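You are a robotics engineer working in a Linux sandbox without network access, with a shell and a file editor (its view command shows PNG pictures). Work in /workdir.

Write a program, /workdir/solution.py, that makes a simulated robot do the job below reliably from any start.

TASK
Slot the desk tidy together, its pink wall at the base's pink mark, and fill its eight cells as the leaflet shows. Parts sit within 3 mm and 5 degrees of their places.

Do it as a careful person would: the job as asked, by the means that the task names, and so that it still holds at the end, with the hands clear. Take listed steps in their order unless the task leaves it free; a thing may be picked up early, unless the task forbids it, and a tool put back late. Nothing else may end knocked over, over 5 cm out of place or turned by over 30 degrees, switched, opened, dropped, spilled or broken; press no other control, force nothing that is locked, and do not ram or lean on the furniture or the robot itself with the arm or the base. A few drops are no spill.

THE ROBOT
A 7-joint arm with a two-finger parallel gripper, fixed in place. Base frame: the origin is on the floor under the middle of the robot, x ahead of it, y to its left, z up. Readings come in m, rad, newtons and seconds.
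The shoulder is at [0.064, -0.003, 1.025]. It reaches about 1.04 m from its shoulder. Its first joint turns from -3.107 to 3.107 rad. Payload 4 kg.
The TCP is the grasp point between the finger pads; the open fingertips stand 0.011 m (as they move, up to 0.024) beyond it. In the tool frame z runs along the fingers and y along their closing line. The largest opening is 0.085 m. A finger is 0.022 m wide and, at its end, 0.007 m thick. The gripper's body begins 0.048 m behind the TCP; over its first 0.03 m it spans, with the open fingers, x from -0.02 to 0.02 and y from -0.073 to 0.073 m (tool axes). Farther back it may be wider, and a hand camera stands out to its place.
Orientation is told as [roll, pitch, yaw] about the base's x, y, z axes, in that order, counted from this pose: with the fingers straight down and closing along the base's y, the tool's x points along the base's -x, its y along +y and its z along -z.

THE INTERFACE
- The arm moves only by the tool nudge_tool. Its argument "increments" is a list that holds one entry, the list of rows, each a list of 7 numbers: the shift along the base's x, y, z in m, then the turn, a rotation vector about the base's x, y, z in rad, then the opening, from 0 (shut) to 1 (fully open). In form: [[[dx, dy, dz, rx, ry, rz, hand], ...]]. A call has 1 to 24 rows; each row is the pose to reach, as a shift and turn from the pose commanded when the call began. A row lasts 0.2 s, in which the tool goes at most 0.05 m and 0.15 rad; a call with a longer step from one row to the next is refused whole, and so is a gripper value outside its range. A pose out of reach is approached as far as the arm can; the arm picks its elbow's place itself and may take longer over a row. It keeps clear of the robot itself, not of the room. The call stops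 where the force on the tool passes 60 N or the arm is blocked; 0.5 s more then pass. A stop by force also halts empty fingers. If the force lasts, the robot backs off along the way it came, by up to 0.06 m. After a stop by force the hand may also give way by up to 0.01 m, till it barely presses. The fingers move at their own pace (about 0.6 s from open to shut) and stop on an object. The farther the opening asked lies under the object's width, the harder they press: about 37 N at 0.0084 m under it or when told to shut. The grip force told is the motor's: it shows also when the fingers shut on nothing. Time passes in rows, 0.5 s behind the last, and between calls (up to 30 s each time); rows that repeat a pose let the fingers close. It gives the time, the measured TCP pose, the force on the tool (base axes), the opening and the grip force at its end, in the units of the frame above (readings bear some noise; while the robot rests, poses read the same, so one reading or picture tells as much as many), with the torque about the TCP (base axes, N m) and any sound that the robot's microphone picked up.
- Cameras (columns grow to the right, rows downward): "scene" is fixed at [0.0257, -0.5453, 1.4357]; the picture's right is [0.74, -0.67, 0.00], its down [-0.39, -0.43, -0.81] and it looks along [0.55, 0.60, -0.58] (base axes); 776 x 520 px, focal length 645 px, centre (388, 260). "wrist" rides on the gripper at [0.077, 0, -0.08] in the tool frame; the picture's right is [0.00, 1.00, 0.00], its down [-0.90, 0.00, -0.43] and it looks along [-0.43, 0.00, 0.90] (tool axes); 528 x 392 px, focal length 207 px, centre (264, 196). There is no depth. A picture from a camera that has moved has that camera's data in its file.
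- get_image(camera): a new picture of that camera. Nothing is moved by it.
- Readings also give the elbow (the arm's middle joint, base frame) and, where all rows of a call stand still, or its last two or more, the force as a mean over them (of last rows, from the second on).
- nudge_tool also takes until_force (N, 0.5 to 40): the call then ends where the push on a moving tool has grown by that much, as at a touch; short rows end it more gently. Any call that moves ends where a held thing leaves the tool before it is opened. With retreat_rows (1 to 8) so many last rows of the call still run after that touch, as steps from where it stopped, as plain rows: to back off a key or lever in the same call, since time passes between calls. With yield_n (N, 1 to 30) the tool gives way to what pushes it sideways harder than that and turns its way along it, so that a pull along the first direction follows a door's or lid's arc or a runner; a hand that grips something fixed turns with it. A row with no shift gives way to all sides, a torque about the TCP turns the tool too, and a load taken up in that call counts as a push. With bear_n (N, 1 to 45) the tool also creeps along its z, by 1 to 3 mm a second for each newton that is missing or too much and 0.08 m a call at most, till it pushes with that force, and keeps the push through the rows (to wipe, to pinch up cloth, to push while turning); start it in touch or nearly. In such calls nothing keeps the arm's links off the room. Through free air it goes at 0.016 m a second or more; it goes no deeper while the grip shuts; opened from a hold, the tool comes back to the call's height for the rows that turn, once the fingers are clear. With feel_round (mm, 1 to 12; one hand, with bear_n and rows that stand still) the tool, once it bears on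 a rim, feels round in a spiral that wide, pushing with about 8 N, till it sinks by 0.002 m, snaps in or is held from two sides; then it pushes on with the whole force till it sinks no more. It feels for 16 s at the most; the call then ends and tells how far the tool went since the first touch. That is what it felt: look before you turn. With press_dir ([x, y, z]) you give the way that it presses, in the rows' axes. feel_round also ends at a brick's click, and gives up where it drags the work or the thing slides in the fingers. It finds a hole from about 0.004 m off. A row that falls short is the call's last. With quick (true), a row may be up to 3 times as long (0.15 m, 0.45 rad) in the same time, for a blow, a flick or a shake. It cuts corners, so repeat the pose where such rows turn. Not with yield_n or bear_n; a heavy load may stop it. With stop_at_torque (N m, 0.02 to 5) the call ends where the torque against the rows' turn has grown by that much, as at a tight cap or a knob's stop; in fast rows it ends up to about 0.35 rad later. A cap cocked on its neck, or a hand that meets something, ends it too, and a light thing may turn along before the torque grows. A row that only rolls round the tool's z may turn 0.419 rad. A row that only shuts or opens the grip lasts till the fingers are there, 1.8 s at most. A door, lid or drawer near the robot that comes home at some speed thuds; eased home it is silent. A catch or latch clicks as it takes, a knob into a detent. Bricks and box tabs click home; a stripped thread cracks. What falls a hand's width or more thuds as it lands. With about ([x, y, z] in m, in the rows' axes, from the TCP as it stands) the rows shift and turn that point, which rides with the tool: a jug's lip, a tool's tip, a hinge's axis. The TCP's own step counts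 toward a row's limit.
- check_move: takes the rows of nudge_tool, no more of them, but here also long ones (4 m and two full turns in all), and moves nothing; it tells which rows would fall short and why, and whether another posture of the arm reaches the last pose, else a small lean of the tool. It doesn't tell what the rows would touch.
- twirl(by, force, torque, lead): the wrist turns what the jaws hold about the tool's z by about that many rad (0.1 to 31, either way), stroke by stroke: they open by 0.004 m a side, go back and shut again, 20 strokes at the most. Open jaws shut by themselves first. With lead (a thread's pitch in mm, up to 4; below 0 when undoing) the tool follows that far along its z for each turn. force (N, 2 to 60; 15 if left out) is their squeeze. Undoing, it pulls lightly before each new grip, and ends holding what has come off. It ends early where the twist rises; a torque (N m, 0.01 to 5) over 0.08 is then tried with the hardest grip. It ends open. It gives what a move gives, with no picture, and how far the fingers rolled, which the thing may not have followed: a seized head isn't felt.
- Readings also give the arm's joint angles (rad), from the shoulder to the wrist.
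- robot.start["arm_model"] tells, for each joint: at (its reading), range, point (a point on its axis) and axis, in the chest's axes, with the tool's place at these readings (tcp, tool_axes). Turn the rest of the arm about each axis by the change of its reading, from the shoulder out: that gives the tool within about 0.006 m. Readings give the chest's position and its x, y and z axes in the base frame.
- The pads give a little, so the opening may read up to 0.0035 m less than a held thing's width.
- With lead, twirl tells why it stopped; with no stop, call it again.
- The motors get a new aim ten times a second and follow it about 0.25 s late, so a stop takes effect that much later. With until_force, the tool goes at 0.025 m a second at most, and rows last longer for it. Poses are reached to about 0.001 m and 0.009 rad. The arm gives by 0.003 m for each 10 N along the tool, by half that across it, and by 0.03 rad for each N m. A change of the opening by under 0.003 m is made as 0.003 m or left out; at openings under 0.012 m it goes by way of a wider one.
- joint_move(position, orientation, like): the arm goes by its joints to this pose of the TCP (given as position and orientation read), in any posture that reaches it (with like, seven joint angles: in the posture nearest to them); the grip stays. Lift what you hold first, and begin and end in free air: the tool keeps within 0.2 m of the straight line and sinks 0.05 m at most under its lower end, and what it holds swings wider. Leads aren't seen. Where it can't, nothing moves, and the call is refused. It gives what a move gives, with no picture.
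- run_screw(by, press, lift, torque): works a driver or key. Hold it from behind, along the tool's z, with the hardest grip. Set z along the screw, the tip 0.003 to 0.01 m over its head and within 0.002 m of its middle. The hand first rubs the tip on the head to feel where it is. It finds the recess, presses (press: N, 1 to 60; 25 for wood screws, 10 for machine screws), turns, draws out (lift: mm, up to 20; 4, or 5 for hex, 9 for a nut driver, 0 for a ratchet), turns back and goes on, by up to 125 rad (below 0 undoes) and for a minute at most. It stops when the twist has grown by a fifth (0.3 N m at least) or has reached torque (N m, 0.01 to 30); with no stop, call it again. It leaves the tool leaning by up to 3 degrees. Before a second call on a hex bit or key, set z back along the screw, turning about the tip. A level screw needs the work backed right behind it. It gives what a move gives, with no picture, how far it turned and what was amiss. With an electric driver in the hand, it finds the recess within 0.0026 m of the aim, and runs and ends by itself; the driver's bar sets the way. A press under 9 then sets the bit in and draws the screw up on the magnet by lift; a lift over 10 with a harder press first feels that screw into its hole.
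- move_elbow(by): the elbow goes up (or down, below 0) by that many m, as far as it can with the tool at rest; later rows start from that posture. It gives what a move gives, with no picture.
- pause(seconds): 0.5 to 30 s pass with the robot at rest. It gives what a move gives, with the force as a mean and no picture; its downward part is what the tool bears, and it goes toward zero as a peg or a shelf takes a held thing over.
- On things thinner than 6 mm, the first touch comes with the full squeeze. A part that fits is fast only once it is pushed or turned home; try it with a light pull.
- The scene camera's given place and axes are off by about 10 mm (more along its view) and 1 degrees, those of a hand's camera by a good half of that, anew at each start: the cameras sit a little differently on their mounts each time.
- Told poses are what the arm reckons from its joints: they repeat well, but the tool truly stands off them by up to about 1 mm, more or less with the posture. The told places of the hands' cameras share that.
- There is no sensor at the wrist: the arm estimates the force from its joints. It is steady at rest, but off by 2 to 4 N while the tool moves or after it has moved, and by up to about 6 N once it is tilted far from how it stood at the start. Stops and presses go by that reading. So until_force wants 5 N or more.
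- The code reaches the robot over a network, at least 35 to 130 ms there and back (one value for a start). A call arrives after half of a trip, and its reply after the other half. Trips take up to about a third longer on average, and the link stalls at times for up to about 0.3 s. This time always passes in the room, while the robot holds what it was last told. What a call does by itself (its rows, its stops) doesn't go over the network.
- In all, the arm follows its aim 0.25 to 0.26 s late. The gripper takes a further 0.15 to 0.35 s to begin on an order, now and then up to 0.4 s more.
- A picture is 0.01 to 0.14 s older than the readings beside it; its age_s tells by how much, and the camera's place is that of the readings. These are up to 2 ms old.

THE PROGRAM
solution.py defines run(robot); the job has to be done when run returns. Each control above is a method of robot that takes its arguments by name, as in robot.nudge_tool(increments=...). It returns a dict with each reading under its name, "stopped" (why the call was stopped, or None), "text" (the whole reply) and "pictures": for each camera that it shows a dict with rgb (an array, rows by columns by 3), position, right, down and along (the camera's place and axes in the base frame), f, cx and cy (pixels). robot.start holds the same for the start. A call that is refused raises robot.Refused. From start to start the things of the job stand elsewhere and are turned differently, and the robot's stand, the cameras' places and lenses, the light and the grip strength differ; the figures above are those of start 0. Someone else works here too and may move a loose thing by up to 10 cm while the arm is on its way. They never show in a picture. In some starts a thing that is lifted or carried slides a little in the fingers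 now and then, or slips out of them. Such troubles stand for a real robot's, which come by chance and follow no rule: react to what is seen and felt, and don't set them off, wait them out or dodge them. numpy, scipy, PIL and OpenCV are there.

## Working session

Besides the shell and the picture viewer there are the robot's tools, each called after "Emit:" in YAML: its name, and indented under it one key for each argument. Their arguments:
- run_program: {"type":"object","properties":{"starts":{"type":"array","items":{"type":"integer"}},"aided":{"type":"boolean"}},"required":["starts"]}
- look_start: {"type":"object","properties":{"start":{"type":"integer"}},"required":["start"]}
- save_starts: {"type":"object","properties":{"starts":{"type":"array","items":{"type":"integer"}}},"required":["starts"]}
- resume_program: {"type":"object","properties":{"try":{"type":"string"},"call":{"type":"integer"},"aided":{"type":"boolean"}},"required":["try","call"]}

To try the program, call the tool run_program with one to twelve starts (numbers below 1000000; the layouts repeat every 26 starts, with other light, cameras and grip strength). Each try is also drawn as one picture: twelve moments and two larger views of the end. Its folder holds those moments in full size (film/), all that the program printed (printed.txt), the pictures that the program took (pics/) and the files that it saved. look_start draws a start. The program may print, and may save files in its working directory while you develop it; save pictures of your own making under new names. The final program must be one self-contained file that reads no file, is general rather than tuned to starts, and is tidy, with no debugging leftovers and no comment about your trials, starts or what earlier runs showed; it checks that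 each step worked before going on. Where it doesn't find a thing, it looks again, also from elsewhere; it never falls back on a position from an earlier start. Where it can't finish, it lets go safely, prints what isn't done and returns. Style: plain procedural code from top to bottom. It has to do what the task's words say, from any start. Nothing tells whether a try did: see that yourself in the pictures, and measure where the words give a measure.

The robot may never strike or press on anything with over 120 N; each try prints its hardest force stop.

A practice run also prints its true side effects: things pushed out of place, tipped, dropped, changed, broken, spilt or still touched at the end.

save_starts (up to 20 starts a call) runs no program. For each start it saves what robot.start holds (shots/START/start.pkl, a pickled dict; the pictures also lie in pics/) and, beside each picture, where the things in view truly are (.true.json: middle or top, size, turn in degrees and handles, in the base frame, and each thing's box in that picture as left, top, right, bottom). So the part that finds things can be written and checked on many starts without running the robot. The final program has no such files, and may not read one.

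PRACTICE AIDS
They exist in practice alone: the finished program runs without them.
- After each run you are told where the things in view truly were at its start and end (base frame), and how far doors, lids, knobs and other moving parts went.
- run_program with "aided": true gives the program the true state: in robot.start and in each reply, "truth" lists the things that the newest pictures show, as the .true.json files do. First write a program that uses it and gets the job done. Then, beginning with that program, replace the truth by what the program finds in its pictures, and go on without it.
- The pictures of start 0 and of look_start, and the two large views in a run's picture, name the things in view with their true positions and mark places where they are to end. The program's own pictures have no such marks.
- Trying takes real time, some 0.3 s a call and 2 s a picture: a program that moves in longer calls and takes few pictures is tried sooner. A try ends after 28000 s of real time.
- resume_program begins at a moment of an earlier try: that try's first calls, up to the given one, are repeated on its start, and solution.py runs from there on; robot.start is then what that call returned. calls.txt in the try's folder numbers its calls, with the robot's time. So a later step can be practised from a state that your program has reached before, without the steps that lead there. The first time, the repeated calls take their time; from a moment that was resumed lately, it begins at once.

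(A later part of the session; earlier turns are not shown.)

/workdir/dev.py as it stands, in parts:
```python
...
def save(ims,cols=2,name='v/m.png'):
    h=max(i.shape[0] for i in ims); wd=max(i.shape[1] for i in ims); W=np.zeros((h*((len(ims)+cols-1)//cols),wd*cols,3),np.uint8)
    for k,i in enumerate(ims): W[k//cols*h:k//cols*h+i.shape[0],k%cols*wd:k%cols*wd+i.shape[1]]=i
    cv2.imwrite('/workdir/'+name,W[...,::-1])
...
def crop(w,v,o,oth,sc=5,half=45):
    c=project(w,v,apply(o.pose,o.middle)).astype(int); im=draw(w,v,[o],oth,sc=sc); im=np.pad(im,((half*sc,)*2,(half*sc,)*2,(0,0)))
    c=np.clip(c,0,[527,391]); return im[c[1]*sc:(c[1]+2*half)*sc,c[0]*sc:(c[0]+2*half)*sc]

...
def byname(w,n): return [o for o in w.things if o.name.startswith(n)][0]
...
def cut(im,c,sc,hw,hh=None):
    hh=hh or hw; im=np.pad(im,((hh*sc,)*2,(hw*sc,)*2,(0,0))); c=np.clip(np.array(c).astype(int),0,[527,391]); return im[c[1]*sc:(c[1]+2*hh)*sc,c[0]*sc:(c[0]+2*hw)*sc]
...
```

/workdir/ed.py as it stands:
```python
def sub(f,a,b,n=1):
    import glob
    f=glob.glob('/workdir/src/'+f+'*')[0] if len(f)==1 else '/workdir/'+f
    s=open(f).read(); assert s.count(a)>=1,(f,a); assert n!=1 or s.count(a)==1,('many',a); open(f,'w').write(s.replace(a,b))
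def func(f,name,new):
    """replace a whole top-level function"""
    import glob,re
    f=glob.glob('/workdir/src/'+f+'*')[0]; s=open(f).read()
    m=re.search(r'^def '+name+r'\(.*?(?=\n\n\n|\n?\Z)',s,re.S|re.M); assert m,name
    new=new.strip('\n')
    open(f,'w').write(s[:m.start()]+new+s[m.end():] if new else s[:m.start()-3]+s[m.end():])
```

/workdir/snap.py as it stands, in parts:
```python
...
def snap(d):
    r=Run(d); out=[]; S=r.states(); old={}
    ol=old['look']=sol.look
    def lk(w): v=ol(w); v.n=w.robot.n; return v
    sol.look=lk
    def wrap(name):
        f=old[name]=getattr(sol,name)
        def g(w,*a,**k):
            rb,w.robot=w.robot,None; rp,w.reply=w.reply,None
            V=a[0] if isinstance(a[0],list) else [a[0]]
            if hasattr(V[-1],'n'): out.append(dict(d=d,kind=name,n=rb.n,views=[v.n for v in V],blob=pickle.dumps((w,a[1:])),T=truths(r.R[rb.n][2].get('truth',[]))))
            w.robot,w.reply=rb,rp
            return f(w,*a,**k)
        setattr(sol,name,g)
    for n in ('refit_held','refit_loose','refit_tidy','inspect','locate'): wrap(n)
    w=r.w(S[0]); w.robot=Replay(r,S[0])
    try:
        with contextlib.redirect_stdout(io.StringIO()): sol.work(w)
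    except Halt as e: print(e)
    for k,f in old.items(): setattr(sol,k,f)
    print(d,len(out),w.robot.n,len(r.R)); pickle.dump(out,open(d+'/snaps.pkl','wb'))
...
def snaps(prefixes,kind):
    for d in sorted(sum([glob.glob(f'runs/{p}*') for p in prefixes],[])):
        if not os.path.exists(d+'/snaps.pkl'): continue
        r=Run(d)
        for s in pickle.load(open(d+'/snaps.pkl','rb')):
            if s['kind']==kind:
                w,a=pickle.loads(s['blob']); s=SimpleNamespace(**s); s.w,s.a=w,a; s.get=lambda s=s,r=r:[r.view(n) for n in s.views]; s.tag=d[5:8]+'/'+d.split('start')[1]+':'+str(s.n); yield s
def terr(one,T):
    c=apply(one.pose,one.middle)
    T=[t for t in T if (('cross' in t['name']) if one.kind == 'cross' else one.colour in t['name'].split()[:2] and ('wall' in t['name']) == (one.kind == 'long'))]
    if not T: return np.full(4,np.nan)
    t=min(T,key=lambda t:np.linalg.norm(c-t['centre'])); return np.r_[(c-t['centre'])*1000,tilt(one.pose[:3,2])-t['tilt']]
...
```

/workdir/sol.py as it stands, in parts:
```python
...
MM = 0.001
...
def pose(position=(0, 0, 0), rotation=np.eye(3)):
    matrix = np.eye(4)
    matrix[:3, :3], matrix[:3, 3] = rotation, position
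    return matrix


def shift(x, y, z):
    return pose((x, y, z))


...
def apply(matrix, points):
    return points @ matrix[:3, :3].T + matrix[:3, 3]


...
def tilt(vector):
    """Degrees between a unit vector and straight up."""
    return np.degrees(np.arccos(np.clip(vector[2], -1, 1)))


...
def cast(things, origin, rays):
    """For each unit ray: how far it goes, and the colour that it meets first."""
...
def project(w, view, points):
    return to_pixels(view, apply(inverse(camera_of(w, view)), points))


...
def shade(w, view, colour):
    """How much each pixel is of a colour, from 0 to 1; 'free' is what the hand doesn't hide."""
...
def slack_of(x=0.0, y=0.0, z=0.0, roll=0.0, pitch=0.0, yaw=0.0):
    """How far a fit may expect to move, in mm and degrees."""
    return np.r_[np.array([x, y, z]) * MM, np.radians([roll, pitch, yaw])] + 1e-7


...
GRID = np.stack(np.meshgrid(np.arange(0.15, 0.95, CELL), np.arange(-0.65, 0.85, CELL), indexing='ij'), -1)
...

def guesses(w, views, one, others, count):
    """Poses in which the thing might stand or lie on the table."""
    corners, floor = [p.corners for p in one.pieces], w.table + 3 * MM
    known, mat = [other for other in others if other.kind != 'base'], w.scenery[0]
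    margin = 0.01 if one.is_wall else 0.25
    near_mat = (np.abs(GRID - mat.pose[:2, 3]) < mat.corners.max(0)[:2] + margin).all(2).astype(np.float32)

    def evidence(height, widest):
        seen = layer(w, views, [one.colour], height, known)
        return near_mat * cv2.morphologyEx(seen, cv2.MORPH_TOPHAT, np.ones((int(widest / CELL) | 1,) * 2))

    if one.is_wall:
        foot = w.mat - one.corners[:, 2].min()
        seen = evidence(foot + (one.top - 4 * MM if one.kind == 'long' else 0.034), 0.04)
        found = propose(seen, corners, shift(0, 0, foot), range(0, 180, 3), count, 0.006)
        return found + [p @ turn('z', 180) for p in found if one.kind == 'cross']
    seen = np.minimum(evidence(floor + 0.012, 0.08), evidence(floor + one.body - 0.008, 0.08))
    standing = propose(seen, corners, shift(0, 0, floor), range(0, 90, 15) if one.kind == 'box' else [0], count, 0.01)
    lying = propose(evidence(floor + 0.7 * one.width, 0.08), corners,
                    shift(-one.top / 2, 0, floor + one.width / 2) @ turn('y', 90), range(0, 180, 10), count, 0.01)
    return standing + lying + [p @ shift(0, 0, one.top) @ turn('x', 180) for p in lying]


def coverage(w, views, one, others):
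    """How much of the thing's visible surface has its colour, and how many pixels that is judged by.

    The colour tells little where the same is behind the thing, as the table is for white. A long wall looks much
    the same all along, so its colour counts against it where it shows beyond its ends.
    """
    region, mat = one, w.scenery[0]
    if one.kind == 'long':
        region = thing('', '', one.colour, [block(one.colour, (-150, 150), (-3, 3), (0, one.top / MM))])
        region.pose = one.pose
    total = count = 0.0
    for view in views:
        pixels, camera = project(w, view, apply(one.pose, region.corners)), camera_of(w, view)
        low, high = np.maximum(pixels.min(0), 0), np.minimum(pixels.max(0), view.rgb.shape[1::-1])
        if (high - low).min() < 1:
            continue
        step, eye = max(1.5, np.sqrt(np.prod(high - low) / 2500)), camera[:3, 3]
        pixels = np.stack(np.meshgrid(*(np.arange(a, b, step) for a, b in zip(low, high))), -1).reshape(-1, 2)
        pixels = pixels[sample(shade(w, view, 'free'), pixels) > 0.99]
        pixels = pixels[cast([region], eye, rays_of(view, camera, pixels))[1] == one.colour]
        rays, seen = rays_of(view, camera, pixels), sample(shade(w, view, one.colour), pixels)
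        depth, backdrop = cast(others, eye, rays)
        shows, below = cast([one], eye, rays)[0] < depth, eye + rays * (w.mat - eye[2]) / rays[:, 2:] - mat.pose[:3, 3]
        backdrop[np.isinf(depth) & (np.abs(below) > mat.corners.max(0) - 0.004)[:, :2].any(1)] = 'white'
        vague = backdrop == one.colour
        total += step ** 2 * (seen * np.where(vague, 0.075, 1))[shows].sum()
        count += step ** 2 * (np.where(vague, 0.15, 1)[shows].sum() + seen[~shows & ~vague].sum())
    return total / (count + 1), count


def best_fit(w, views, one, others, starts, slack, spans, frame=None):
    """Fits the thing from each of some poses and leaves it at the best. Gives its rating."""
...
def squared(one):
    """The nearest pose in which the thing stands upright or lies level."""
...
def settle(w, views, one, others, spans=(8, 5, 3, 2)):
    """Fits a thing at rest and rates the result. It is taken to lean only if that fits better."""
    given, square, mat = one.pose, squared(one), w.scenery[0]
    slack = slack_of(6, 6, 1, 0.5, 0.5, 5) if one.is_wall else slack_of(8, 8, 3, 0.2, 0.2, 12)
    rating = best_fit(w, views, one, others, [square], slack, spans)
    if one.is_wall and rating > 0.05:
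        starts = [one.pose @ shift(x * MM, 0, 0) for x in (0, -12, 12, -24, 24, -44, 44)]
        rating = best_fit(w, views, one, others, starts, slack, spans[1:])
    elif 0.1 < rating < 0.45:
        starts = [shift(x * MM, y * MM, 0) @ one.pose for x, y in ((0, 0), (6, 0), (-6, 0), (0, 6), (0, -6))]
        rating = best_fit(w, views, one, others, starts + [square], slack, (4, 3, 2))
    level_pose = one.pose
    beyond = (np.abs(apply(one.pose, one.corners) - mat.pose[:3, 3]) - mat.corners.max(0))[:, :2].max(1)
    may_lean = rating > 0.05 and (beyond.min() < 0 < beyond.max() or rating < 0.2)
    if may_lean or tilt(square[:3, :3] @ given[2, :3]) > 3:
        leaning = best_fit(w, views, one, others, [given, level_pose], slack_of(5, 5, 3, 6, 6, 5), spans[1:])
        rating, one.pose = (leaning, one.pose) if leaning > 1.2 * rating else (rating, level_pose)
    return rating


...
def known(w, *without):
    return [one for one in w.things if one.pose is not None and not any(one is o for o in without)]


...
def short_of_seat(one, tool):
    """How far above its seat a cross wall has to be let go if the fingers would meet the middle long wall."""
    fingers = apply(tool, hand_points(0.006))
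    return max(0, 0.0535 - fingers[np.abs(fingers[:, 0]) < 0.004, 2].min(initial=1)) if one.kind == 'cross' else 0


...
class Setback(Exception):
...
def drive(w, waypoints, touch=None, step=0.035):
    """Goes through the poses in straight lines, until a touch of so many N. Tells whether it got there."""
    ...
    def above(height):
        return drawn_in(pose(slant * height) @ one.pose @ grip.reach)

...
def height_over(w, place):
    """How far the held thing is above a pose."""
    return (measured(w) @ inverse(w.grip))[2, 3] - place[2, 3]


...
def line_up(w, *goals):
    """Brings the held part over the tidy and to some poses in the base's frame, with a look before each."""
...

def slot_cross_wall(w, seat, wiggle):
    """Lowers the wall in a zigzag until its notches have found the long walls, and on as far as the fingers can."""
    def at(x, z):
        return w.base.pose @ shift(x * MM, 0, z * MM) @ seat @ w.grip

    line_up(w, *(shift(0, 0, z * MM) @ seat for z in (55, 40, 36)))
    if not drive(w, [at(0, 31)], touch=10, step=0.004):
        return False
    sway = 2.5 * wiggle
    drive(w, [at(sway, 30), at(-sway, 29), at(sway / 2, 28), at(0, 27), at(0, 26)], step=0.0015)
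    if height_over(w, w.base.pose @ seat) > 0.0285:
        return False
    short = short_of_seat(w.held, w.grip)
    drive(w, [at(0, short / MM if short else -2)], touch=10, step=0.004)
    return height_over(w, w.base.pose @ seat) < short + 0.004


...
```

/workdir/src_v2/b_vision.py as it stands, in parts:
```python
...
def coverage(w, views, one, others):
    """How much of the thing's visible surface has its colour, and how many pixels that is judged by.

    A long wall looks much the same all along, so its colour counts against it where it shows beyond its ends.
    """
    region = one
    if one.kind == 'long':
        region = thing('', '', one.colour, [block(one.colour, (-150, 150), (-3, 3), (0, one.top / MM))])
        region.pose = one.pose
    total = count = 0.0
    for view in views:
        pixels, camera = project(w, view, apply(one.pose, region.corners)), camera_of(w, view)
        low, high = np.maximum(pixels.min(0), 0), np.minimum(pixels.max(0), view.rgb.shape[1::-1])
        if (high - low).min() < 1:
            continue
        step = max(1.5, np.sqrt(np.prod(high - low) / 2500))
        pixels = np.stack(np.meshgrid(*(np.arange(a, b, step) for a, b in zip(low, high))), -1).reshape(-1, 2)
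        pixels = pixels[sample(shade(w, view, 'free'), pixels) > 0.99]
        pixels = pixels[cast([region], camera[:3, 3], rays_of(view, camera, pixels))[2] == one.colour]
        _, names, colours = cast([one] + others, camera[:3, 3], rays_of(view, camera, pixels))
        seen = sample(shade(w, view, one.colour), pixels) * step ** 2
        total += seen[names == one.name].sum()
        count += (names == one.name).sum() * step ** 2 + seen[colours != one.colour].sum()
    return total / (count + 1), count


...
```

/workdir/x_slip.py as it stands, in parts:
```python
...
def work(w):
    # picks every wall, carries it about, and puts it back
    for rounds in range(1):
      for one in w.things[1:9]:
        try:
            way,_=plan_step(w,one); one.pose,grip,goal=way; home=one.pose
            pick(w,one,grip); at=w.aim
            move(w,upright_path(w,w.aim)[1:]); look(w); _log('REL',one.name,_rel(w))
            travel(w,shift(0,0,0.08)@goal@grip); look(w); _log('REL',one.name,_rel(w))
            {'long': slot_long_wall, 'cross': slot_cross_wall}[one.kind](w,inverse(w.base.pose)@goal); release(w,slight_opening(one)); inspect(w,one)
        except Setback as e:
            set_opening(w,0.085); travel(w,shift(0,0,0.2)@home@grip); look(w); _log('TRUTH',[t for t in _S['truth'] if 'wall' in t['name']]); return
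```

```bash
cd /workdir; ls runs/023_start0 | grep -v "^w[0-9]" ; python st.py 023 | cut -c1-165
```

```text
calls.txt
film
film.png
log.txt
pics
printed.txt
rec.pkl
solution.py
## runs/023_start0
pink wall |  33 SETBACK the orange box slipped out of the fingers
pink wall |  36 tidy 0.05 [0. 0. 0. 0.]
pink wall |  36 tidy 0.24 [ 0. -0. 0. -0.]
pink wall |  46 search orange box [0.69, 0.68, 0.14, 0.11, 0.04, 0.03, 0.03, 0.03]
pink wall |  46 located orange box [582.5 429.3 795.6] err[-0.5 0.3 -0.4] tilt 0.0/0 yaw 43.7/-46.0
cross wall 1 |  132 insert 18.4
cross wall 1 |  138 misfit cross wall 1 3.7 [ 0.6 -0.3 18.5 -0.3 0. -0.1] err[ 0. -0.8 18.9] tilt 0.3/0 yaw 0.1/-90.0
cross wall 2 |  149 held 0.34 [0. 0. 0.3 0. 0. 0. ] err[-1. 0.2 4.3] tilt 0.1/1 yaw 0.2/-90.0
cross wall 2 |  151 held 0.34 [ 0.2 -0. -0. -0. -0. -0. ] err[-0.6 0.2 4.6] tilt 0.1/1 yaw 0.2/-90.0
cross wall 2 |  155 insert 18.6
cross wall 2 |  161 misfit cross wall 2 3.73 [ 0.6 -0.7 18.6 -0.1 0. -0.1] err[ 0.5 0.1 19.1] tilt 0.1/0 yaw 0.1/-90.0
cross wall 3 |  178 insert 17.7
cross wall 3 |  184 misfit cross wall 3 3.55 [ 0.3 -0.5 17.7 -0.1 -0.1 0.1] err[-0.1 0.1 18.2] tilt 0.1/0 yaw 0.4/-90.0
cross wall 4 |  201 insert 17.6
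cross wall 4 |  207 misfit cross wall 4 3.53 [ 0.6 -0.5 17.6 -0. 0.1 0.3] err[-0.4 0.1 18. ] tilt 0.1/0 yaw 0.6/-89.0
cross wall 5 |  218 held 0.32 [ 0. 0. 0. -0. -0. 0.] err[-1.1 -0.2 6.3] tilt 0.2/1 yaw 0.3/-90.0
cross wall 5 |  220 held 0.55 [ 0.2 -0. -0.7 -0. 0. 0. ] err[-1. -0.2 5.5] tilt 0.2/1 yaw 0.3/-90.0
cross wall 5 |  224 insert 18.5
cross wall 5 |  230 misfit cross wall 5 3.71 [ 0.1 -0. 18.5 -0. 0.1 0. ] err[ 0.1 -0.4 19. ] tilt 0.1/0 yaw 0.3/-90.0
blue box |  312 held 0.79 [-6.4 0.1 -0.6 0.1 3.8 0. ] err[ 1. -0.6 0.4] tilt 3.8/3 yaw 119.9/-60.0
blue box |  324 SETBACK the blue box slipped out of the fingers
blue box |  327 tidy 0.62 [ -0.2 -15. -0. -0. ]
blue box |  327 tidy 0.29 [ 0. 0. 0. -0.]
blue box |  327 tidy 0.02 [ 0. 0. 0. -0.]
blue box |  327 tidy 0.01 [ 0. 0. 0. -0.]
blue box |  337 search blue box [0.12, 0.12, 0.11, 0.08, 0.07, 0.05, 0.04, 0.04]
blue box |  337 hunt blue box [0.76, 0.75, 0.75, 0.75]
blue box |  337 located blue box [543.1 50.7 793.8] err[-0.9 -0.3 -0.2] tilt 131.7/131 yaw -82.2/-159.0
blue box |  348 search blue box [0.14, 0.12, 0.11, 0.09, 0.07, 0.07, 0.05, 0.05]
blue box |  348 hunt blue box [0.74, 0.74, 0.74, 0.74]
blue box |  348 located blue box [543.1 50.8 793.9] err[-0.9 -0.2 -0.1] tilt 131.5/131 yaw -83.3/-159.0
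blue box |  366 loose blue box 0.03 [ 0.2 -1.2 0.1 -6.3 0. 0. ] err[ 4.4 53.4 -0.4] tilt 90.0/90 yaw 166.5/-152.0
blue box |  366 SETBACK the blue box is not where it was
blue box |  369 tidy 0.62 [-2. 6.8 0. 0. ]
blue box |  369 tidy 0.04 [-0. -0. 0. -0.]
blue box |  369 tidy 0.31 [ 0. -0. 0. -0.]
blue box |  369 tidy 0.02 [ 0. 0. 0. -0.]
blue box |  379 search blue box [0.82, 0.53, 0.24, 0.23, 0.23, 0.2, 0.12, 0.04]
blue box |  379 located blue box [505.7 305.8 763.3] err[-0.3 -0.2 -0.7] tilt 90.0/90 yaw 169.5/-152.0
blue box |  404 search blue box [0.76, 0.73, 0.7, 0.07, 0.07, 0.06, 0.04, 0.02]
blue box |  404 located blue box [512.6 441.9 792.2] err[-0.4 -0.1 -0.8] tilt 0.0/0 yaw 0.1/-180.0
teal stick |  527 tidy 0.04 [0. 0. 0. 0.]
teal stick |  527 tidy 0.08 [-0. 0. 0. 0.]
teal stick |  527 tidy 0.04 [-0. 0. 0. 0.]
   end  527 refind [0.1 0. 0. 0.1]
## runs/023_start2
cross wall 1 |  111 insert 17.8
cross wall 1 |  117 misfit cross wall 1 3.56 [ 0.5 -0.1 17.8 -0.2 0. 0.1] err[-0.3 1.2 18.6] tilt 0.2/0 yaw 0.2/-90.0
cross wall 2 |  134 insert 16.1
cross wall 2 |  140 misfit cross wall 2 3.23 [-0.2 -0.3 16.1 -0.4 0.2 -0.1] err[-1.3 0.7 17. ] tilt 0.4/0 yaw 0.1/-90.0
cross wall 3 |  157 insert 17.3
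cross wall 3 |  163 misfit cross wall 3 3.45 [ 0.3 -0.2 17.2 -0.1 -0.1 0.2] err[-0.2 0.2 18.1] tilt 0.2/0 yaw 0.5/-90.0
cross wall 4 |  180 insert 16.5
cross wall 4 |  186 misfit cross wall 4 3.3 [ 0.2 0. 16.5 0. 0.2 -0.3] err[-0.1 0.3 17.5] tilt 0.2/0 yaw -0.0/-90.0
cross wall 5 |  203 insert 18.2
cross wall 5 |  209 misfit cross wall 5 3.65 [ 0.2 -0.4 18.2 0.2 0.1 -0. ] err[-0.1 0.2 19.1] tilt 0.2/0 yaw 0.2/-90.0
teal stick |  372 misfit orange box 1.11 [-1.8 -2.8 -0.3 0.4 0.4 0.2] err[-1.1 0.4 0.3] tilt 0.6/0 yaw 90.3/90.0
orange box |  404 tidy 0.64 [-0.7 6.9 0. -0. ]
orange box |  404 tidy 0.16 [0. 0. 0. 0.]
orange box |  404 tidy 0.02 [0. 0. 0. 0.]
   end  404 refind [ 0. -0.2 0. -0. ]
## runs/023_start33
cross wall 1 |  111 insert 17.4
cross wall 1 |  117 misfit cross wall 1 3.49 [ 0.4 -0.4 17.5 0.1 -0.2 0.1] err[-0.4 -1.2 19.1] tilt 0.2/0 yaw 0.4/-90.0
cross wall 2 |  134 insert 16.9
cross wall 2 |  140 misfit cross wall 2 3.38 [ 0.3 0. 16.9 -0.1 0.3 0.1] err[ 0. -0.8 18.5] tilt 0.3/0 yaw 0.3/-90.0
cross wall 3 |  157 insert 18.1
cross wall 3 |  163 misfit cross wall 3 3.62 [-0.3 -0.4 18.1 -0.1 0.1 -0.3] err[-0.5 -1. 19.7] tilt 0.2/0 yaw 0.1/-90.0
cross wall 4 |  172 held 0.68 [-0.8 -0. 1.4 0. 0.2 0. ] err[-0.3 -1.1 4. ] tilt 0.3/0 yaw 0.4/-90.0
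cross wall 4 |  174 held 0.51 [ 0.3 -0. -0.4 0. -0.2 0. ] err[-0.1 -1.3 3.4] tilt 0.5/1 yaw 0.4/-89.0
cross wall 4 |  180 insert 20.2
cross wall 4 |  186 misfit cross wall 4 4.03 [ 0.1 -0. 20.1 -0. 0.1 0.1] err[-0.5 -1.5 21.8] tilt 0.1/0 yaw 0.4/-90.0
cross wall 5 |  194 SETBACK the cross wall 5 slipped out of the fingers
cross wall 5 |  197 tidy 0.67 [-2.2 8.2 0. -0. ]
cross wall 5 |  197 tidy 0.33 [ 0. 0. 0. -0.]
cross wall 5 |  197 tidy 0.33 [-0. 0. 0. -0.]
cross wall 5 |  197 tidy 0.04 [0. 0. 0. 0.]
cross wall 5 |  207 search cross wall 5 [0.3, 0.16, 0.13, 0.12, 0.03, 0.02, 0.02, 0.01]
cross wall 5 |  207 hunt cross wall 5 [0.71, 0.71, 0.71, 0.7]
cross wall 5 |  207 located cross wall 5 [656.7 -86.4 793.8] err[-1.3 -0.4 1.8] tilt 13.3/14 yaw -0.7/-90.0
cross wall 5 |  224 insert 17.9
cross wall 5 |  230 misfit cross wall 5 3.59 [-0.1 -0.6 17.9 -0.2 0.2 -0.1] err[-1.2 -1.3 19.6] tilt 0.3/0 yaw 0.2/-90.0
orange box |  259 held 0.73 [-0.9 0. -9.2 0. 0.2 0. ] err[ 0.2 -2.1 -0.8] tilt 0.2/1 yaw 90.2/-90.0
orange box |  261 held 0.69 [-0.1 0.1 0. 0. 0. 0. ] err[-0.2 -2.9 -0.7] tilt 0.2/1 yaw 90.3/-90.0
purpleube |  274 LOWCOVER black box 0.21 434
purpleube |  274 SETBACK the black box is not where it was
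purpleube |  277 tidy 0.63 [ -0.5 -11.9 0. -0. ]
purpleube |  277 tidy 0.3 [-0. -0. 0. -0.]
purpleube |  277 tidy 0.05 [ 0. 0. 0. -0.]
purpleube |  277 tidy 0.01 [-0. -0. 0. -0.]
purpleube |  287 search black box [0.51, 0.14, 0.12, 0.09, 0.06, 0.06, 0.05, 0.05]
purpleube |  287 located black box [612.2 -49.7 782.4] err[-0.8 -0.7 0.4] tilt 0.0/0 yaw 60.8/-30.0
purpleube |  292 LOWCOVER black box 0.26 595
blue box |  344 held 0.64 [-0.3 0. 0.3 -0. 0. -0. ] err[-0.6 -2.5 -1. ] tilt 0.2/0 yaw 90.3/-90.0
red pot |  382 held 0.57 [-3.9 -0.1 -1. -0.1 3.6 0. ] err[-1. -0.7 1.7] tilt 86.4/86 yaw -89.4/154.0
yellow pot |  423 loose yellow pot 0.51 [-6.4 1.7 0. 1.2 5.1 -0.2] err[-2.6 -3.3 -1.5] tilt 5.3/0 yaw 46.9/-31.0
yellow pot |  427 held 0.5 [ 7.2 -0.1 0.9 -0.1 -6.1 0. ] err[-1. -1.4 -0.3] tilt 6.1/6 yaw 50.3/-28.0
teal stick |  470 tidy 0.57 [ -2.2 -11.6 0. -0.1]
teal stick |  470 tidy 0.03 [ 0. 0. 0. -0.]
teal stick |  470 tidy 0.09 [ 0. -0. 0. -0.]
   end  470 refind [ 0.1 0.4 0. -0.1]
## runs/023_start7
pink wall |  34 held 0.37 [ 0.9 -0. -3.7 -0. -0.5 -0. ] err[-0.1 -0.9 -0.1] tilt 15.6/16 yaw 90.1/-90.0
cross wall 1 |  111 insert 17.6
cross wall 1 |  117 misfit cross wall 1 3.52 [-0.1 -0.1 17.6 0.1 0.1 -0.2] err[-0.5 -0.6 18.2] tilt 0.2/0 yaw -0.3/-90.0
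cross wall 2 |  134 insert 16.1
cross wall 2 |  140 misfit cross wall 2 3.23 [ 0.2 -0.1 16.1 -0. 0.2 0. ] err[-0.1 -0.8 16.8] tilt 0.2/0 yaw -0.1/-90.0
cross wall 3 |  157 insert 16.5
cross wall 3 |  163 misfit cross wall 3 3.28 [-0.2 0. 16.4 0. 0.2 -0. ] err[-1. -0.7 17.1] tilt 0.2/0 yaw -0.1/-90.0
cross wall 4 |  172 held 0.74 [-0.2 -0. -1. 0. -0. 0. ] err[ 0. -0.9 4.4] tilt 0.1/0 yaw -0.2/-90.0
cross wall 4 |  174 held 0.41 [-0. 0. 0. 0. -0. -0.] err[ 0.2 -1.1 4.8] tilt 0.1/0 yaw -0.2/-90.0
cross wall 4 |  176 held 0.48 [-0. -0. 0. 0. -0. -0.] err[ 0.7 -1. 4. ] tilt 0.3/1 yaw -0.2/-90.0
cross wall 4 |  180 insert 18.0
cross wall 4 |  186 misfit cross wall 4 3.59 [ 0. -0.2 18. -0.1 0.1 -0.1] err[ 0.3 -0.8 18.7] tilt 0.1/0 yaw -0.2/-90.0
cross wall 5 |  197 held 0.49 [ 0.3 0. -0.3 -0. -0. -0. ] err[-0.1 -0.6 5.4] tilt 0.0/0 yaw -0.2/-90.0
cross wall 5 |  199 held 0.52 [ 0. -0. -0.3 -0. -0. 0. ] err[-0. -0.4 5.6] tilt 0.1/0 yaw -0.2/-90.0
cross wall 5 |  203 insert 19.3
cross wall 5 |  209 misfit cross wall 5 3.86 [ 0.5 -0.1 19.3 -0. 0. 0.3] err[-0.1 -1.5 20.1] tilt 0.0/0 yaw 0.3/-90.0
yellow pot |  384 loose yellow pot 0.55 [-6.3 0.2 0.7 0.1 5.3 0.1] err[-1.8 -3.4 -1.3] tilt 5.3/0 yaw 50.5/-31.0
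yellow pot |  387 SETBACK the yellow pot slipped out of the fingers
yellow pot |  390 tidy 0.06 [0. 0. 0. 0.]
yellow pot |  400 search yellow pot [0.46, 0.04, 0.03, 0.02, 0.02, 0.02, 0.02, 0.01]
yellow pot |  400 located yellow pot [486.8 316.5 781.3] err[ 0.8 -1.5 -0.7] tilt 0.0/0 yaw 1.4/-32.0
teal stick |  451 tidy 0.06 [0. 0. 0. 0.]
teal stick |  451 tidy 0.01 [ 0. -0. 0. 0.]
   end  451 refind [ 0. -0.2 0. 0.1]
```

View /workdir/runs/023_start0/film.png

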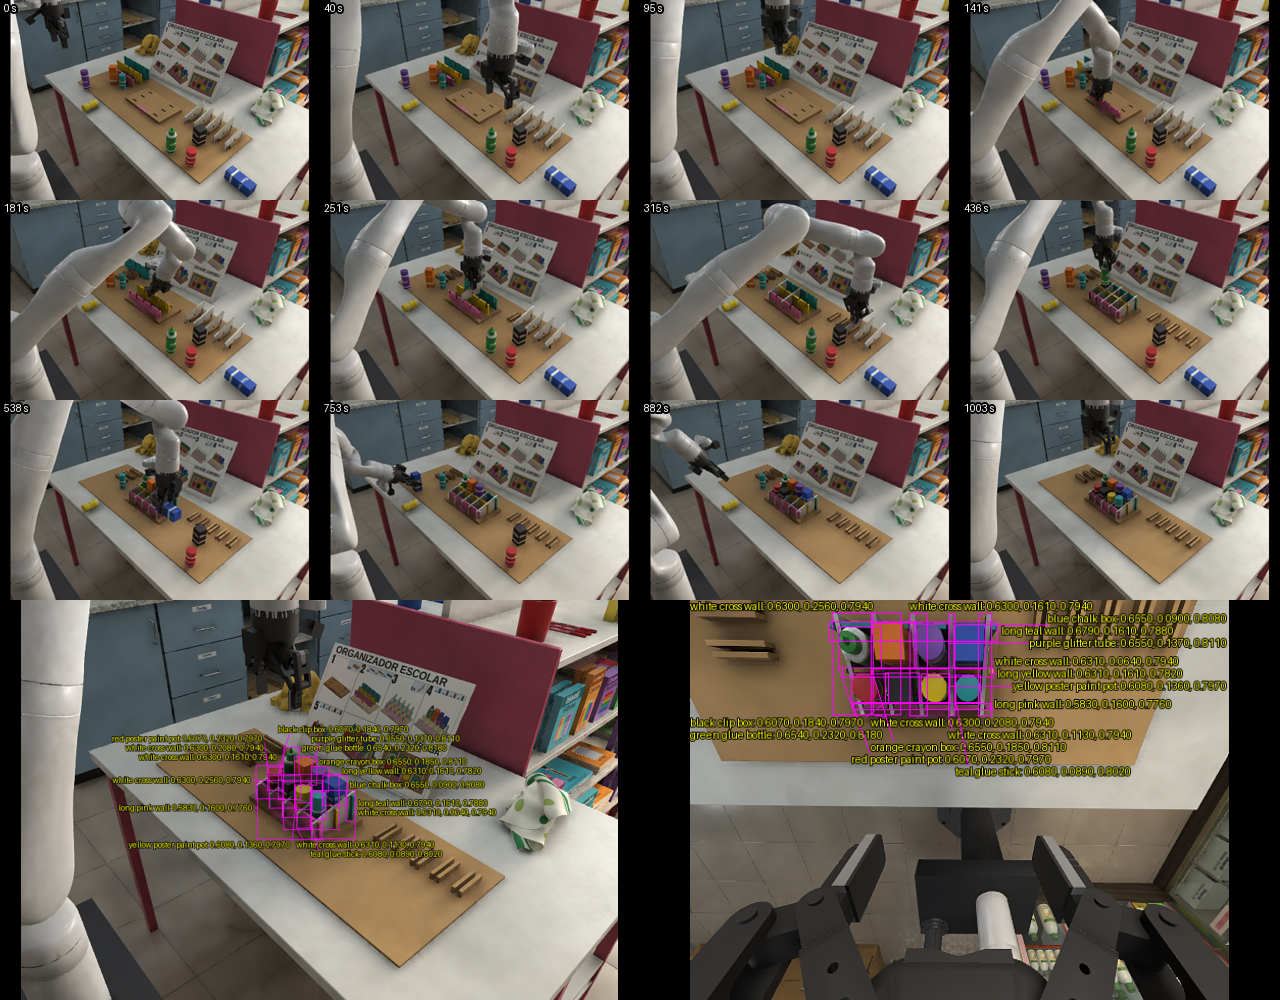

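```bash
cd /workdir && ls runs/023_start0/film runs/023_start0/pics | head -24 | tr '\n' ' '; python snap.py 023_start0 023_start2 > o1.txt 2>&1 & sleep 4; cd /workdir; python snap.py 023_start33 023_start7; wait; cat o1.txt; grep -a -A22 "misfit orange box 1.11" runs/023_start2/log.txt | cut -c1-150 | grep -av "inspect\|misfit [^o]"
```

```text
runs/023_start0/film: 00_0s.png 01_40s.png 02_95s.png 03_141s.png 04_181s.png 05_251s.png 06_315s.png 07_436s.png 08_538s.png 09_753s.png 10_882s.png 11_1003s.png  runs/023_start0/pics: 000_scene.json 000_scene.png 000_wrist.json 000_wrist.png 004_wrist.json 004_wrist.png 007_wrist.json 007_wrist.png 009_wrist.json runs/023_start33 191 467 471
runs/023_start7 182 448 452
runs/023_start0 207 524 528
runs/023_start2 186 401 405
 372  misfit orange box 1.11 [-1.8 -2.8 -0.3  0.4  0.4  0.2] err[-1.1  0.4  0.3] tilt 0.6/0 yaw 90.3/90.0
 372 == ADVANCE orange box t 645.3 cpu 79
 372  pick orange box at [607.5 133.1 761.3] grip [  0.    0.  101.2] lean 0 spin 90 open 0.056 seat
 375   loose orange box 0.65 [ 0.1 -0.7 -0.2 -0.4 -0.4 -0.1] err[-0.8  0.2  0.1] tilt 0.0/0 yaw 90.2/90.0
 377   loose orange box 0.72 [-0.4 -0.3 -0.3  0.   0.   0.3] err[-0.5 -0.1 -0.2] tilt 0.0/0 yaw 90.5/90.0
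```

```bash
cd /workdir && grep -a -A40 "misfit orange box 1.11" runs/023_start2/log.txt | cut -c1-150 | grep -a "held\|misfit or\|insert"; cat > r6.py <<'E'
from snap import *
ims=[]
for s in snaps(['023'],'refit_held'):
    if s.tag in ('023/0:126','023/0:149','023/0:218','023/33:172','023/7:172','023/7:197','023/2:105','023/2:128'):
        w=s.w; one=w.held; v=s.get()[0]; e=terr(one,s.T); print(s.tag,e)
        im=cv2.resize(np.clip(v.rgb*w.balance*1.2,0,255).astype(np.uint8),None,fx=3,fy=3,interpolation=cv2.INTER_CUBIC)
        for col,d,off in (((255,0,0),0,-40),((0,255,0),e[2]*MM,40)):
            for q in project(w,v,apply(shift(0,0,-d)@one.pose,one.creases)): cv2.line(im,(int(q[0]*3+off),int(q[1]*3+1)),(int(q[0]*3+off*2),int(q[1]*3+1)),col,1)
        ims.append(im[150:1000,264*3-120:264*3+120])
save(ims,8)
E
python r6.py
```

```text
 372  misfit orange box 1.11 [-1.8 -2.8 -0.3  0.4  0.4  0.2] err[-1.1  0.4  0.3] tilt 0.6/0 yaw 90.3/90.0
 381   held 0.57 [-0.5  0.  -0.7  0.  -0.  -0. ] err[-0.5 -0.6 -1.4] tilt 0.3/0 yaw 90.1/90.0
 383   held 0.63 [ 0.1  0.   0.   0.  -0.1 -0. ] err[ 0.  -0.5 -0.8] tilt 0.3/0 yaw 90.1/90.0
 385  insert -1.3
 391  misfit orange box 0.39 [ 0.8  0.3 -1.3  0.  -0.2 -0.1] err[-0.2 -0.2 -0.7] tilt 0.2/0 yaw 90.0/90.0
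 391  misfit orange box 0.43 [ 1.3 -0.2 -0.2 -0.4  0.7 -0.2] err[0.2 0.2 0.4] tilt 0.8/0 yaw 89.9/90.0
023/0:126 [-0.49 -0.11 -0.33  0.43]
023/0:149 [-0.99  0.23  3.93 -0.92]
023/0:218 [-1.08 -0.17  6.34 -0.77]
023/2:105 [-0.49  0.22  1.31  0.22]
023/2:128 [-0.5   0.52  1.19  0.26]
023/33:172 [ 0.27 -1.06  2.65  0.07]
023/7:172 [ 0.28 -0.91  5.44  0.14]
023/7:197 [-0.31 -0.6   5.75  0.05]
```

View /workdir/v/m.png

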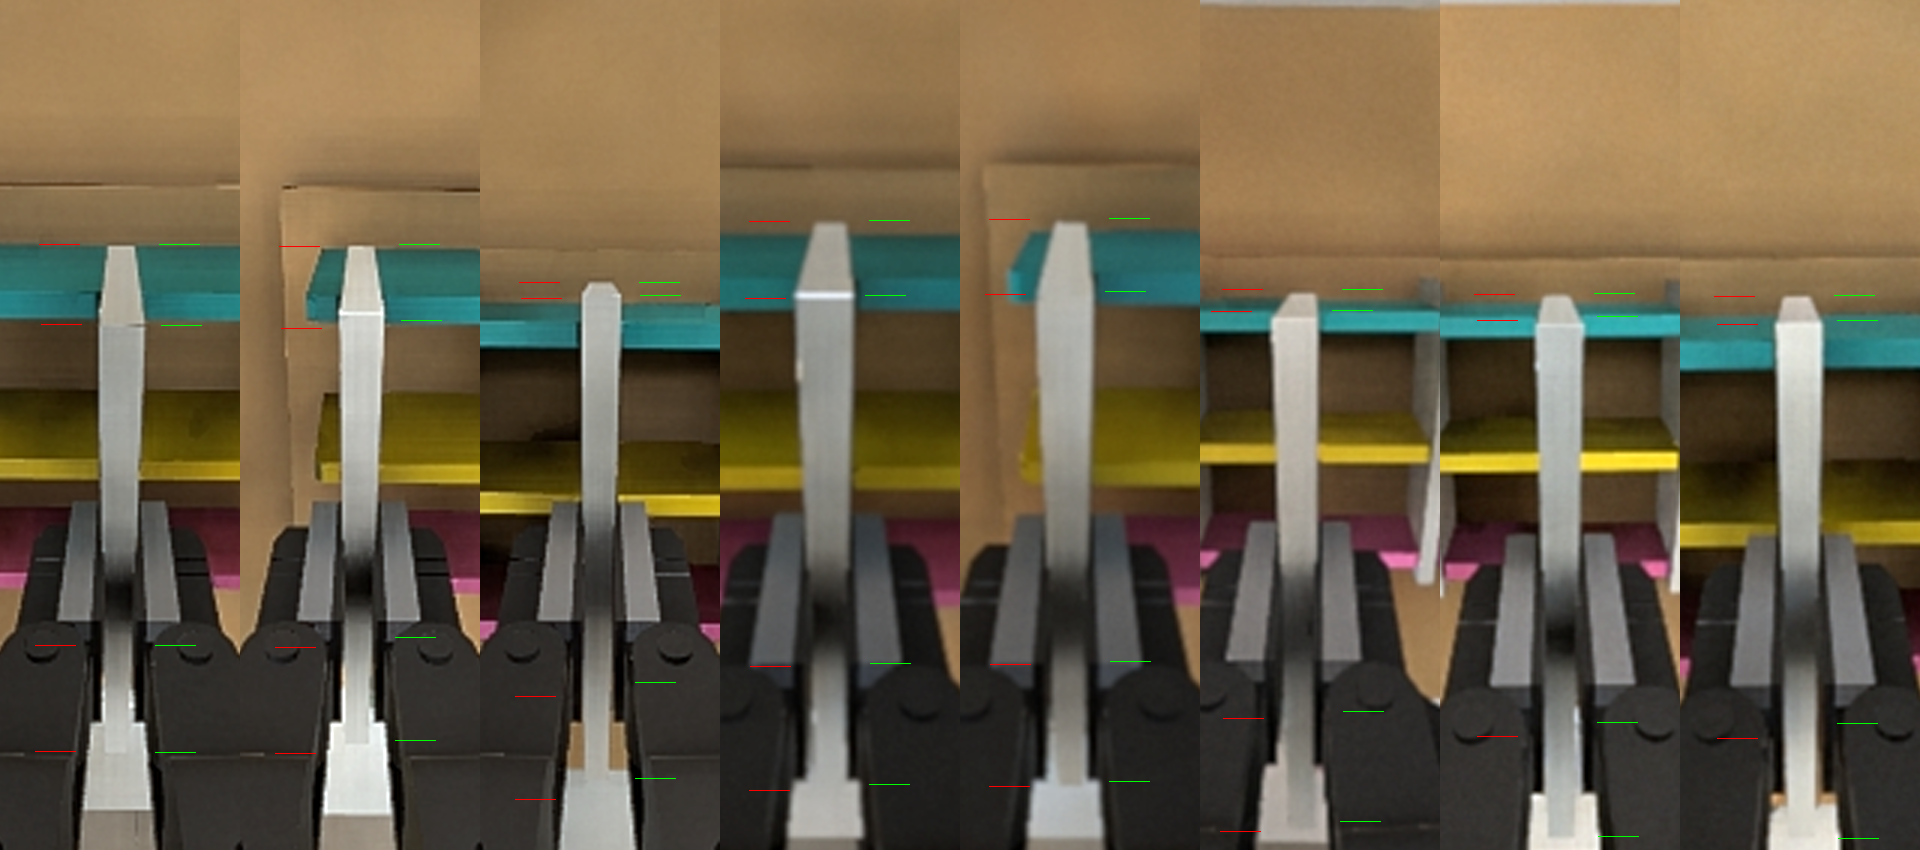

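```bash
cd /workdir && cat > r7.py <<'E'
from snap import *
ims=[]
for s in snaps(['023'],'refit_loose'):
    w=s.w
    if s.tag in ('023/33:274','023/33:292'):
        one=byname(w,'black'); v=s.get()[-1]; print(s.tag,coverage(w,[v],one,known(w,one)))
        ims.append(crop(w,v,one,known(w,one),sc=4,half=55)); c=project(w,v,apply(one.pose,one.middle))
        ims.append(cut(cv2.resize(np.dstack([(shade(w,v,'black')*255).astype(np.uint8)]*3),None,fx=4,fy=4),c,4,55)); print(shade(w,v,'hsv')[int(c[1])-10:int(c[1])+11:5,int(c[0])])
    if s.tag in ('023/33:423','023/7:384','023/33:421','023/7:382'):
        one=s.a[0]; V=s.get(); p=one.pose; print(s.tag,'prior',terr(one,s.T)); 
        print(best_fit(w,V,one,known(w,one),[squared(one)],slack_of(8,8,3,.2,.2,12),(10,6,4,3,2)),terr(one,s.T)); ims.append(crop(w,V[-1],one,known(w,one),sc=4,half=55))
save(ims,4)
E
python r7.py
```

```text
023/33:274 (np.float64(0.21419823548358585), np.float64(433.88868713378906))
[[23.42  0.16  0.31]
 [26.42  0.15  0.35]
 [41.23  0.12  0.36]
 [43.14  0.27  0.07]
 [29.88  0.16  0.32]]
023/33:292 (np.float64(0.2584569449180125), np.float64(594.543342590332))
[[27.14  0.15  0.31]
 [28.07  0.14  0.34]
 [34.85  0.1   0.49]
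 [45.18  0.18  0.08]
 [29.09  0.15  0.3 ]]
023/33:421 prior [ 0.43 -1.06 -0.89  0.01]
0.33340086982230394 [ 0.29 -1.4  -0.97  0.  ]
023/33:423 prior [ 0.18 -1.57 -1.35  0.  ]
0.4188876225296301 [-0.   -1.46 -0.81  0.  ]
023/7:382 prior [ 0.35 -0.89 -1.8   0.02]
0.3595657405756188 [ 0.22 -1.25 -1.78  0.  ]
023/7:384 prior [ 0.2  -1.26 -1.79  0.01]
0.4691112760019348 [ 0.   -1.24 -1.12  0.01]
```

View /workdir/v/m.png

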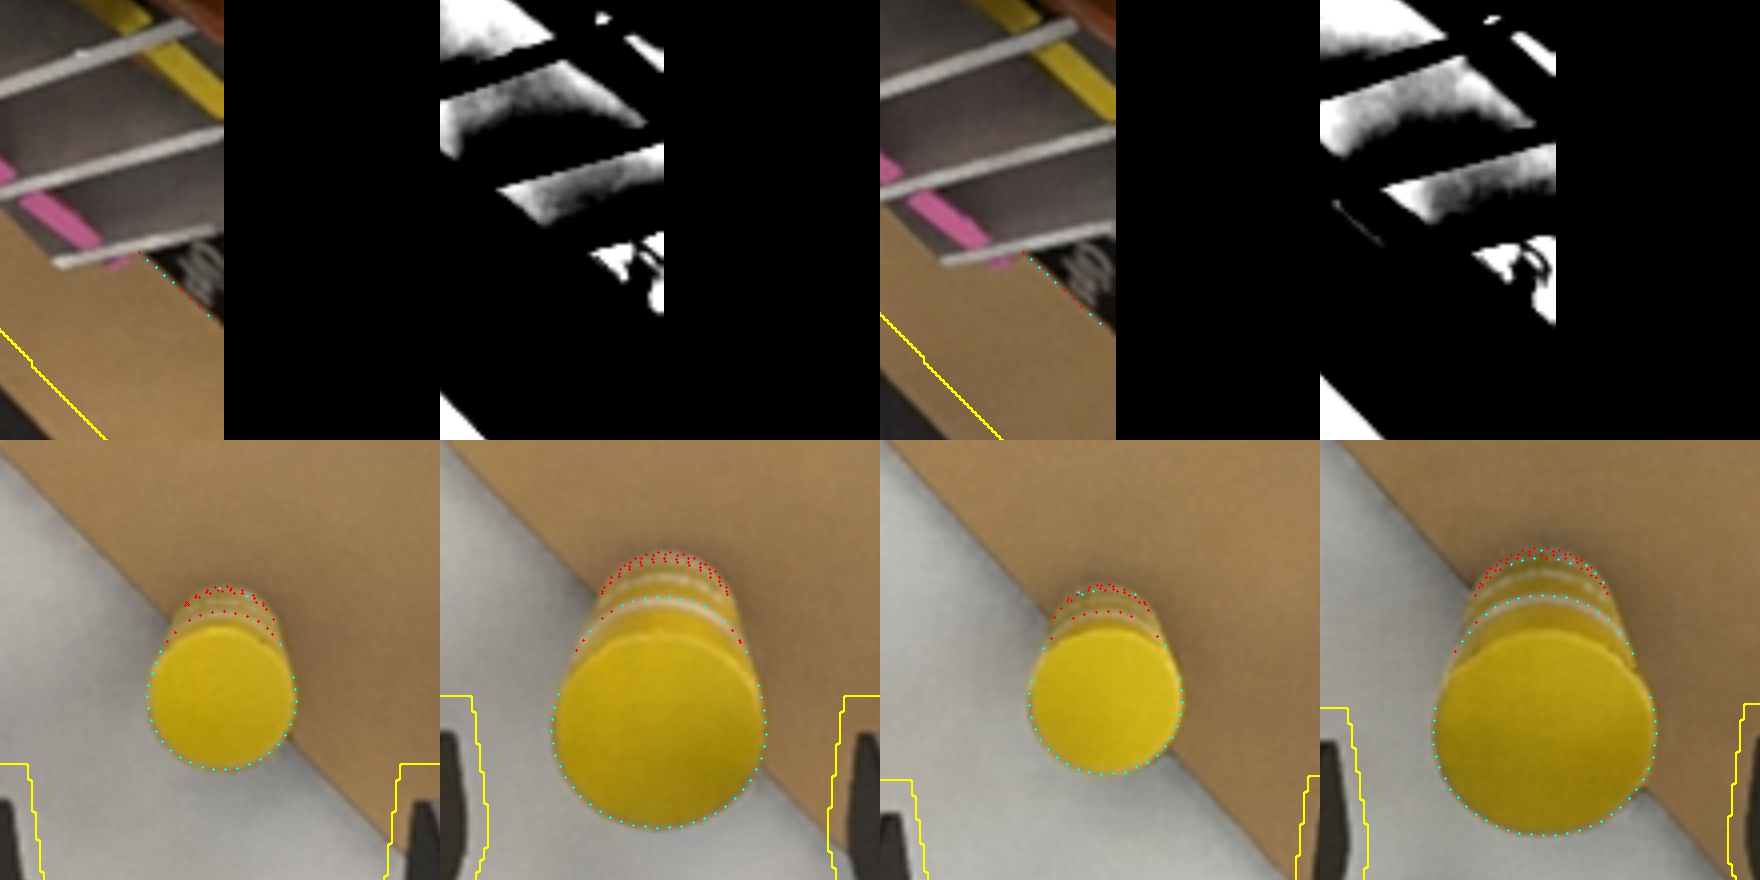

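```bash
cd /workdir && cat > e5.py <<'E'
from ed import *
sub('b',"+ seen[~shows & ~vague].sum())","+ (region is not one) * seen[~shows & ~vague].sum())")
sub('b','''    level_pose = one.pose
    beyond = (np.abs(apply(one.pose, one.corners) - mat.pose[:3, 3]) - mat.corners.max(0))[:, :2].max(1)
    may_lean = rating > 0.05 and (beyond.min() < 0 < beyond.max() or rating < 0.2)
    if may_lean or tilt(square[:3, :3] @ given[2, :3]) > 3:''','''    level_pose = one.pose
    beyond = beyond_mat(w, apply(one.pose, np.vstack([one.middle, one.corners])))
    overhangs = beyond[0] > -0.003 and beyond.min() < 0
    if (rating > 0.05 and (overhangs or rating < 0.2)) or tilt(square[:3, :3] @ given[2, :3]) > 3:''')
sub('b',"    given, square, mat = one.pose, squared(one), w.scenery[0]\n","    given, square = one.pose, squared(one)\n")
sub('b','''def guesses(w, views''','''def beyond_mat(w, points):
    """How far the points are outside the mat's edges, seen from above."""
    mat = w.scenery[0]
    return (np.abs(points[..., :2] - mat.pose[:2, 3]) - mat.corners.max(0)[:2]).max(-1)


def guesses(w, views''')
sub('b','''    known, mat = [other for other in others if other.kind != 'base'], w.scenery[0]
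    margin = 0.01 if one.is_wall else 0.25
    near_mat = (np.abs(GRID - mat.pose[:2, 3]) < mat.corners.max(0)[:2] + margin).all(2).astype(np.float32)
''','''    known = [other for other in others if other.kind != 'base']
    near_mat = (beyond_mat(w, GRID) < (0.01 if one.colour == 'white' else 0.25)).astype(np.float32)
''')
sub('b',"    region, mat = one, w.scenery[0]\n","    region = one\n")
sub('b','''        shows, below = cast([one], eye, rays)[0] < depth, eye + rays * (w.mat - eye[2]) / rays[:, 2:] - mat.pose[:3, 3]
        backdrop[np.isinf(depth) & (np.abs(below) > mat.corners.max(0) - 0.004)[:, :2].any(1)] = 'white'
        vague = backdrop == one.colour
''','''        backdrop[np.isinf(depth) & (beyond_mat(w, eye + rays * (w.mat - eye[2]) / rays[:, 2:]) > -0.004)] = 'white'
        shows, vague = cast([one], eye, rays)[0] < depth, backdrop == one.colour
''')
func('f','slot_cross_wall','''
def slot_cross_wall(w, seat, wiggle):
    """Lowers the wall in a zigzag until its notches have found the long walls, and on as far as the fingers can."""
    def follow(*stations, **manner):
        drive(w, [w.base.pose @ shift(x * MM, 0, z * MM) @ seat @ w.grip for x, z in stations], **manner)
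        return height_over(w, w.base.pose @ seat) / MM

    line_up(w, *(shift(0, 0, z * MM) @ seat for z in (60, 46, 43)))
    top, sway, short = follow((0, 31), touch=7, step=0.003), 2.5 * wiggle, short_of_seat(w.held, w.grip) / MM
    zigzag = [(x, top - down) for down, x in enumerate((sway, -sway, sway / 2, 0, 0), 1)]
    if follow(*zigzag, step=0.0015) > top - 3:
        return False
    return follow((0, short or -2), touch=10, step=0.004) < short + 4
''')
# held items: pivots only as a last resort is fine; the lean of a loose thing needs a clearer gain
E
python e5.py; sed -i "s/m=re.search(r'insert (-?\[\\\\d.\]+)',l)/m=re.search(r'insert (-?[\\\\d.]+)',l) if 'cross' not in cur else None/" st.py; grep -n insert st.py; python r1.py refit_loose 023 | head -20; sed -n 1,30p x_slip.py
```

```text
23:        m=re.search(r'insert (-?[\d.]+)',l) if 'cross' not in cur else None
023/0:366 blue box 0.03 [ 4.45 53.45 -0.39 -0.  ]
023/0:426 black box 0.34 [-0.66  0.55 -1.44  0.  ]
023/2:308 red pot 0.36 [-1.71  0.92 -4.17  0.02]
023/2:310 red pot 0.44 [-1.99  1.01 -2.69  0.04]
023/33:28 pink wall 0.69 [ 0.05 -3.17  1.94  0.03]
023/33:74 teal wall 0.73 [-0.35 -2.28  1.34  0.01]
023/33:76 teal wall 0.68 [-0.32 -2.48  1.34  0.1 ]
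023/33:143 cross wall 3 0.76 [-1.09 -0.41  2.56  0.02]
023/33:166 cross wall 4 0.75 [-0.68 -0.5   2.82  0.  ]
023/33:168 cross wall 4 0.77 [-0.32 -0.6   2.79  0.01]
023/33:255 orange box 0.71 [ 0.04 -2.01 -0.36  0.01]
023/33:402 red pot 0.35 [-1.27 -1.05  0.08  0.01]
023/33:421 yellow pot 0.34 [ 0.18 -1.57 -1.35  0.  ]
023/7:51 yellow wall 0.64 [ 0.33 -2.23  0.63  0.03]
023/7:363 red pot 0.33 [-0.21 -0.76 -0.86  0.01]
orange box     12 rating [0.56 0.72] mean [-0.57 -0.12 -0.96  0.01] rms [0.76 0.93 0.91 0.02]
pink wall      8 rating [0.65 0.78] mean [-0.17 -0.25  1.08  0.03] rms [0.45 1.51 1.26 0.06]
yellow wall    8 rating [0.5  0.72] mean [-0.47 -0.41  0.87  0.06] rms [0.53 1.07 1.02 0.07]
teal wall      8 rating [0.63 0.73] mean [-0.44 -0.3   0.72  0.03] rms [0.53 1.37 0.88 0.05]
cross          42 rating [0.67 0.84] mean [-0.51 -0.3   1.69  0.03] rms [0.66 0.85 1.67 0.08]
def _rel(w):
    one=w.held; T=[t for t in _S['truth'] if (('cross' in t['name']) if one.kind == 'cross' else one.colour in t['name'].split()[:2] and ('wall' in t['name']) == (one.kind == 'long'))]
    if not T: return None
    t=min(T,key=lambda t:np.linalg.norm(np.array(t['centre'])-w.reply['position']))
    return (apply(inverse(measured(w)),np.array(t['centre']))-apply(inverse(w.grip),one.middle))*1000,t['tilt'],t['yaw']
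def work(w):
    # picks every wall, carries it about, and puts it back
    for rounds in range(1):
      for one in w.things[1:9]:
        try:
            way,_=plan_step(w,one); one.pose,grip,goal=way; home=one.pose
            pick(w,one,grip); at=w.aim
            move(w,upright_path(w,w.aim)[1:]); look(w); _log('REL',one.name,_rel(w))
            travel(w,shift(0,0,0.08)@goal@grip); look(w); _log('REL',one.name,_rel(w))
            {'long': slot_long_wall, 'cross': slot_cross_wall}[one.kind](w,inverse(w.base.pose)@goal); release(w,slight_opening(one)); inspect(w,one)
        except Setback as e:
            set_opening(w,0.085); travel(w,shift(0,0,0.2)@home@grip); look(w); _log('TRUTH',[t for t in _S['truth'] if 'wall' in t['name']]); return
```

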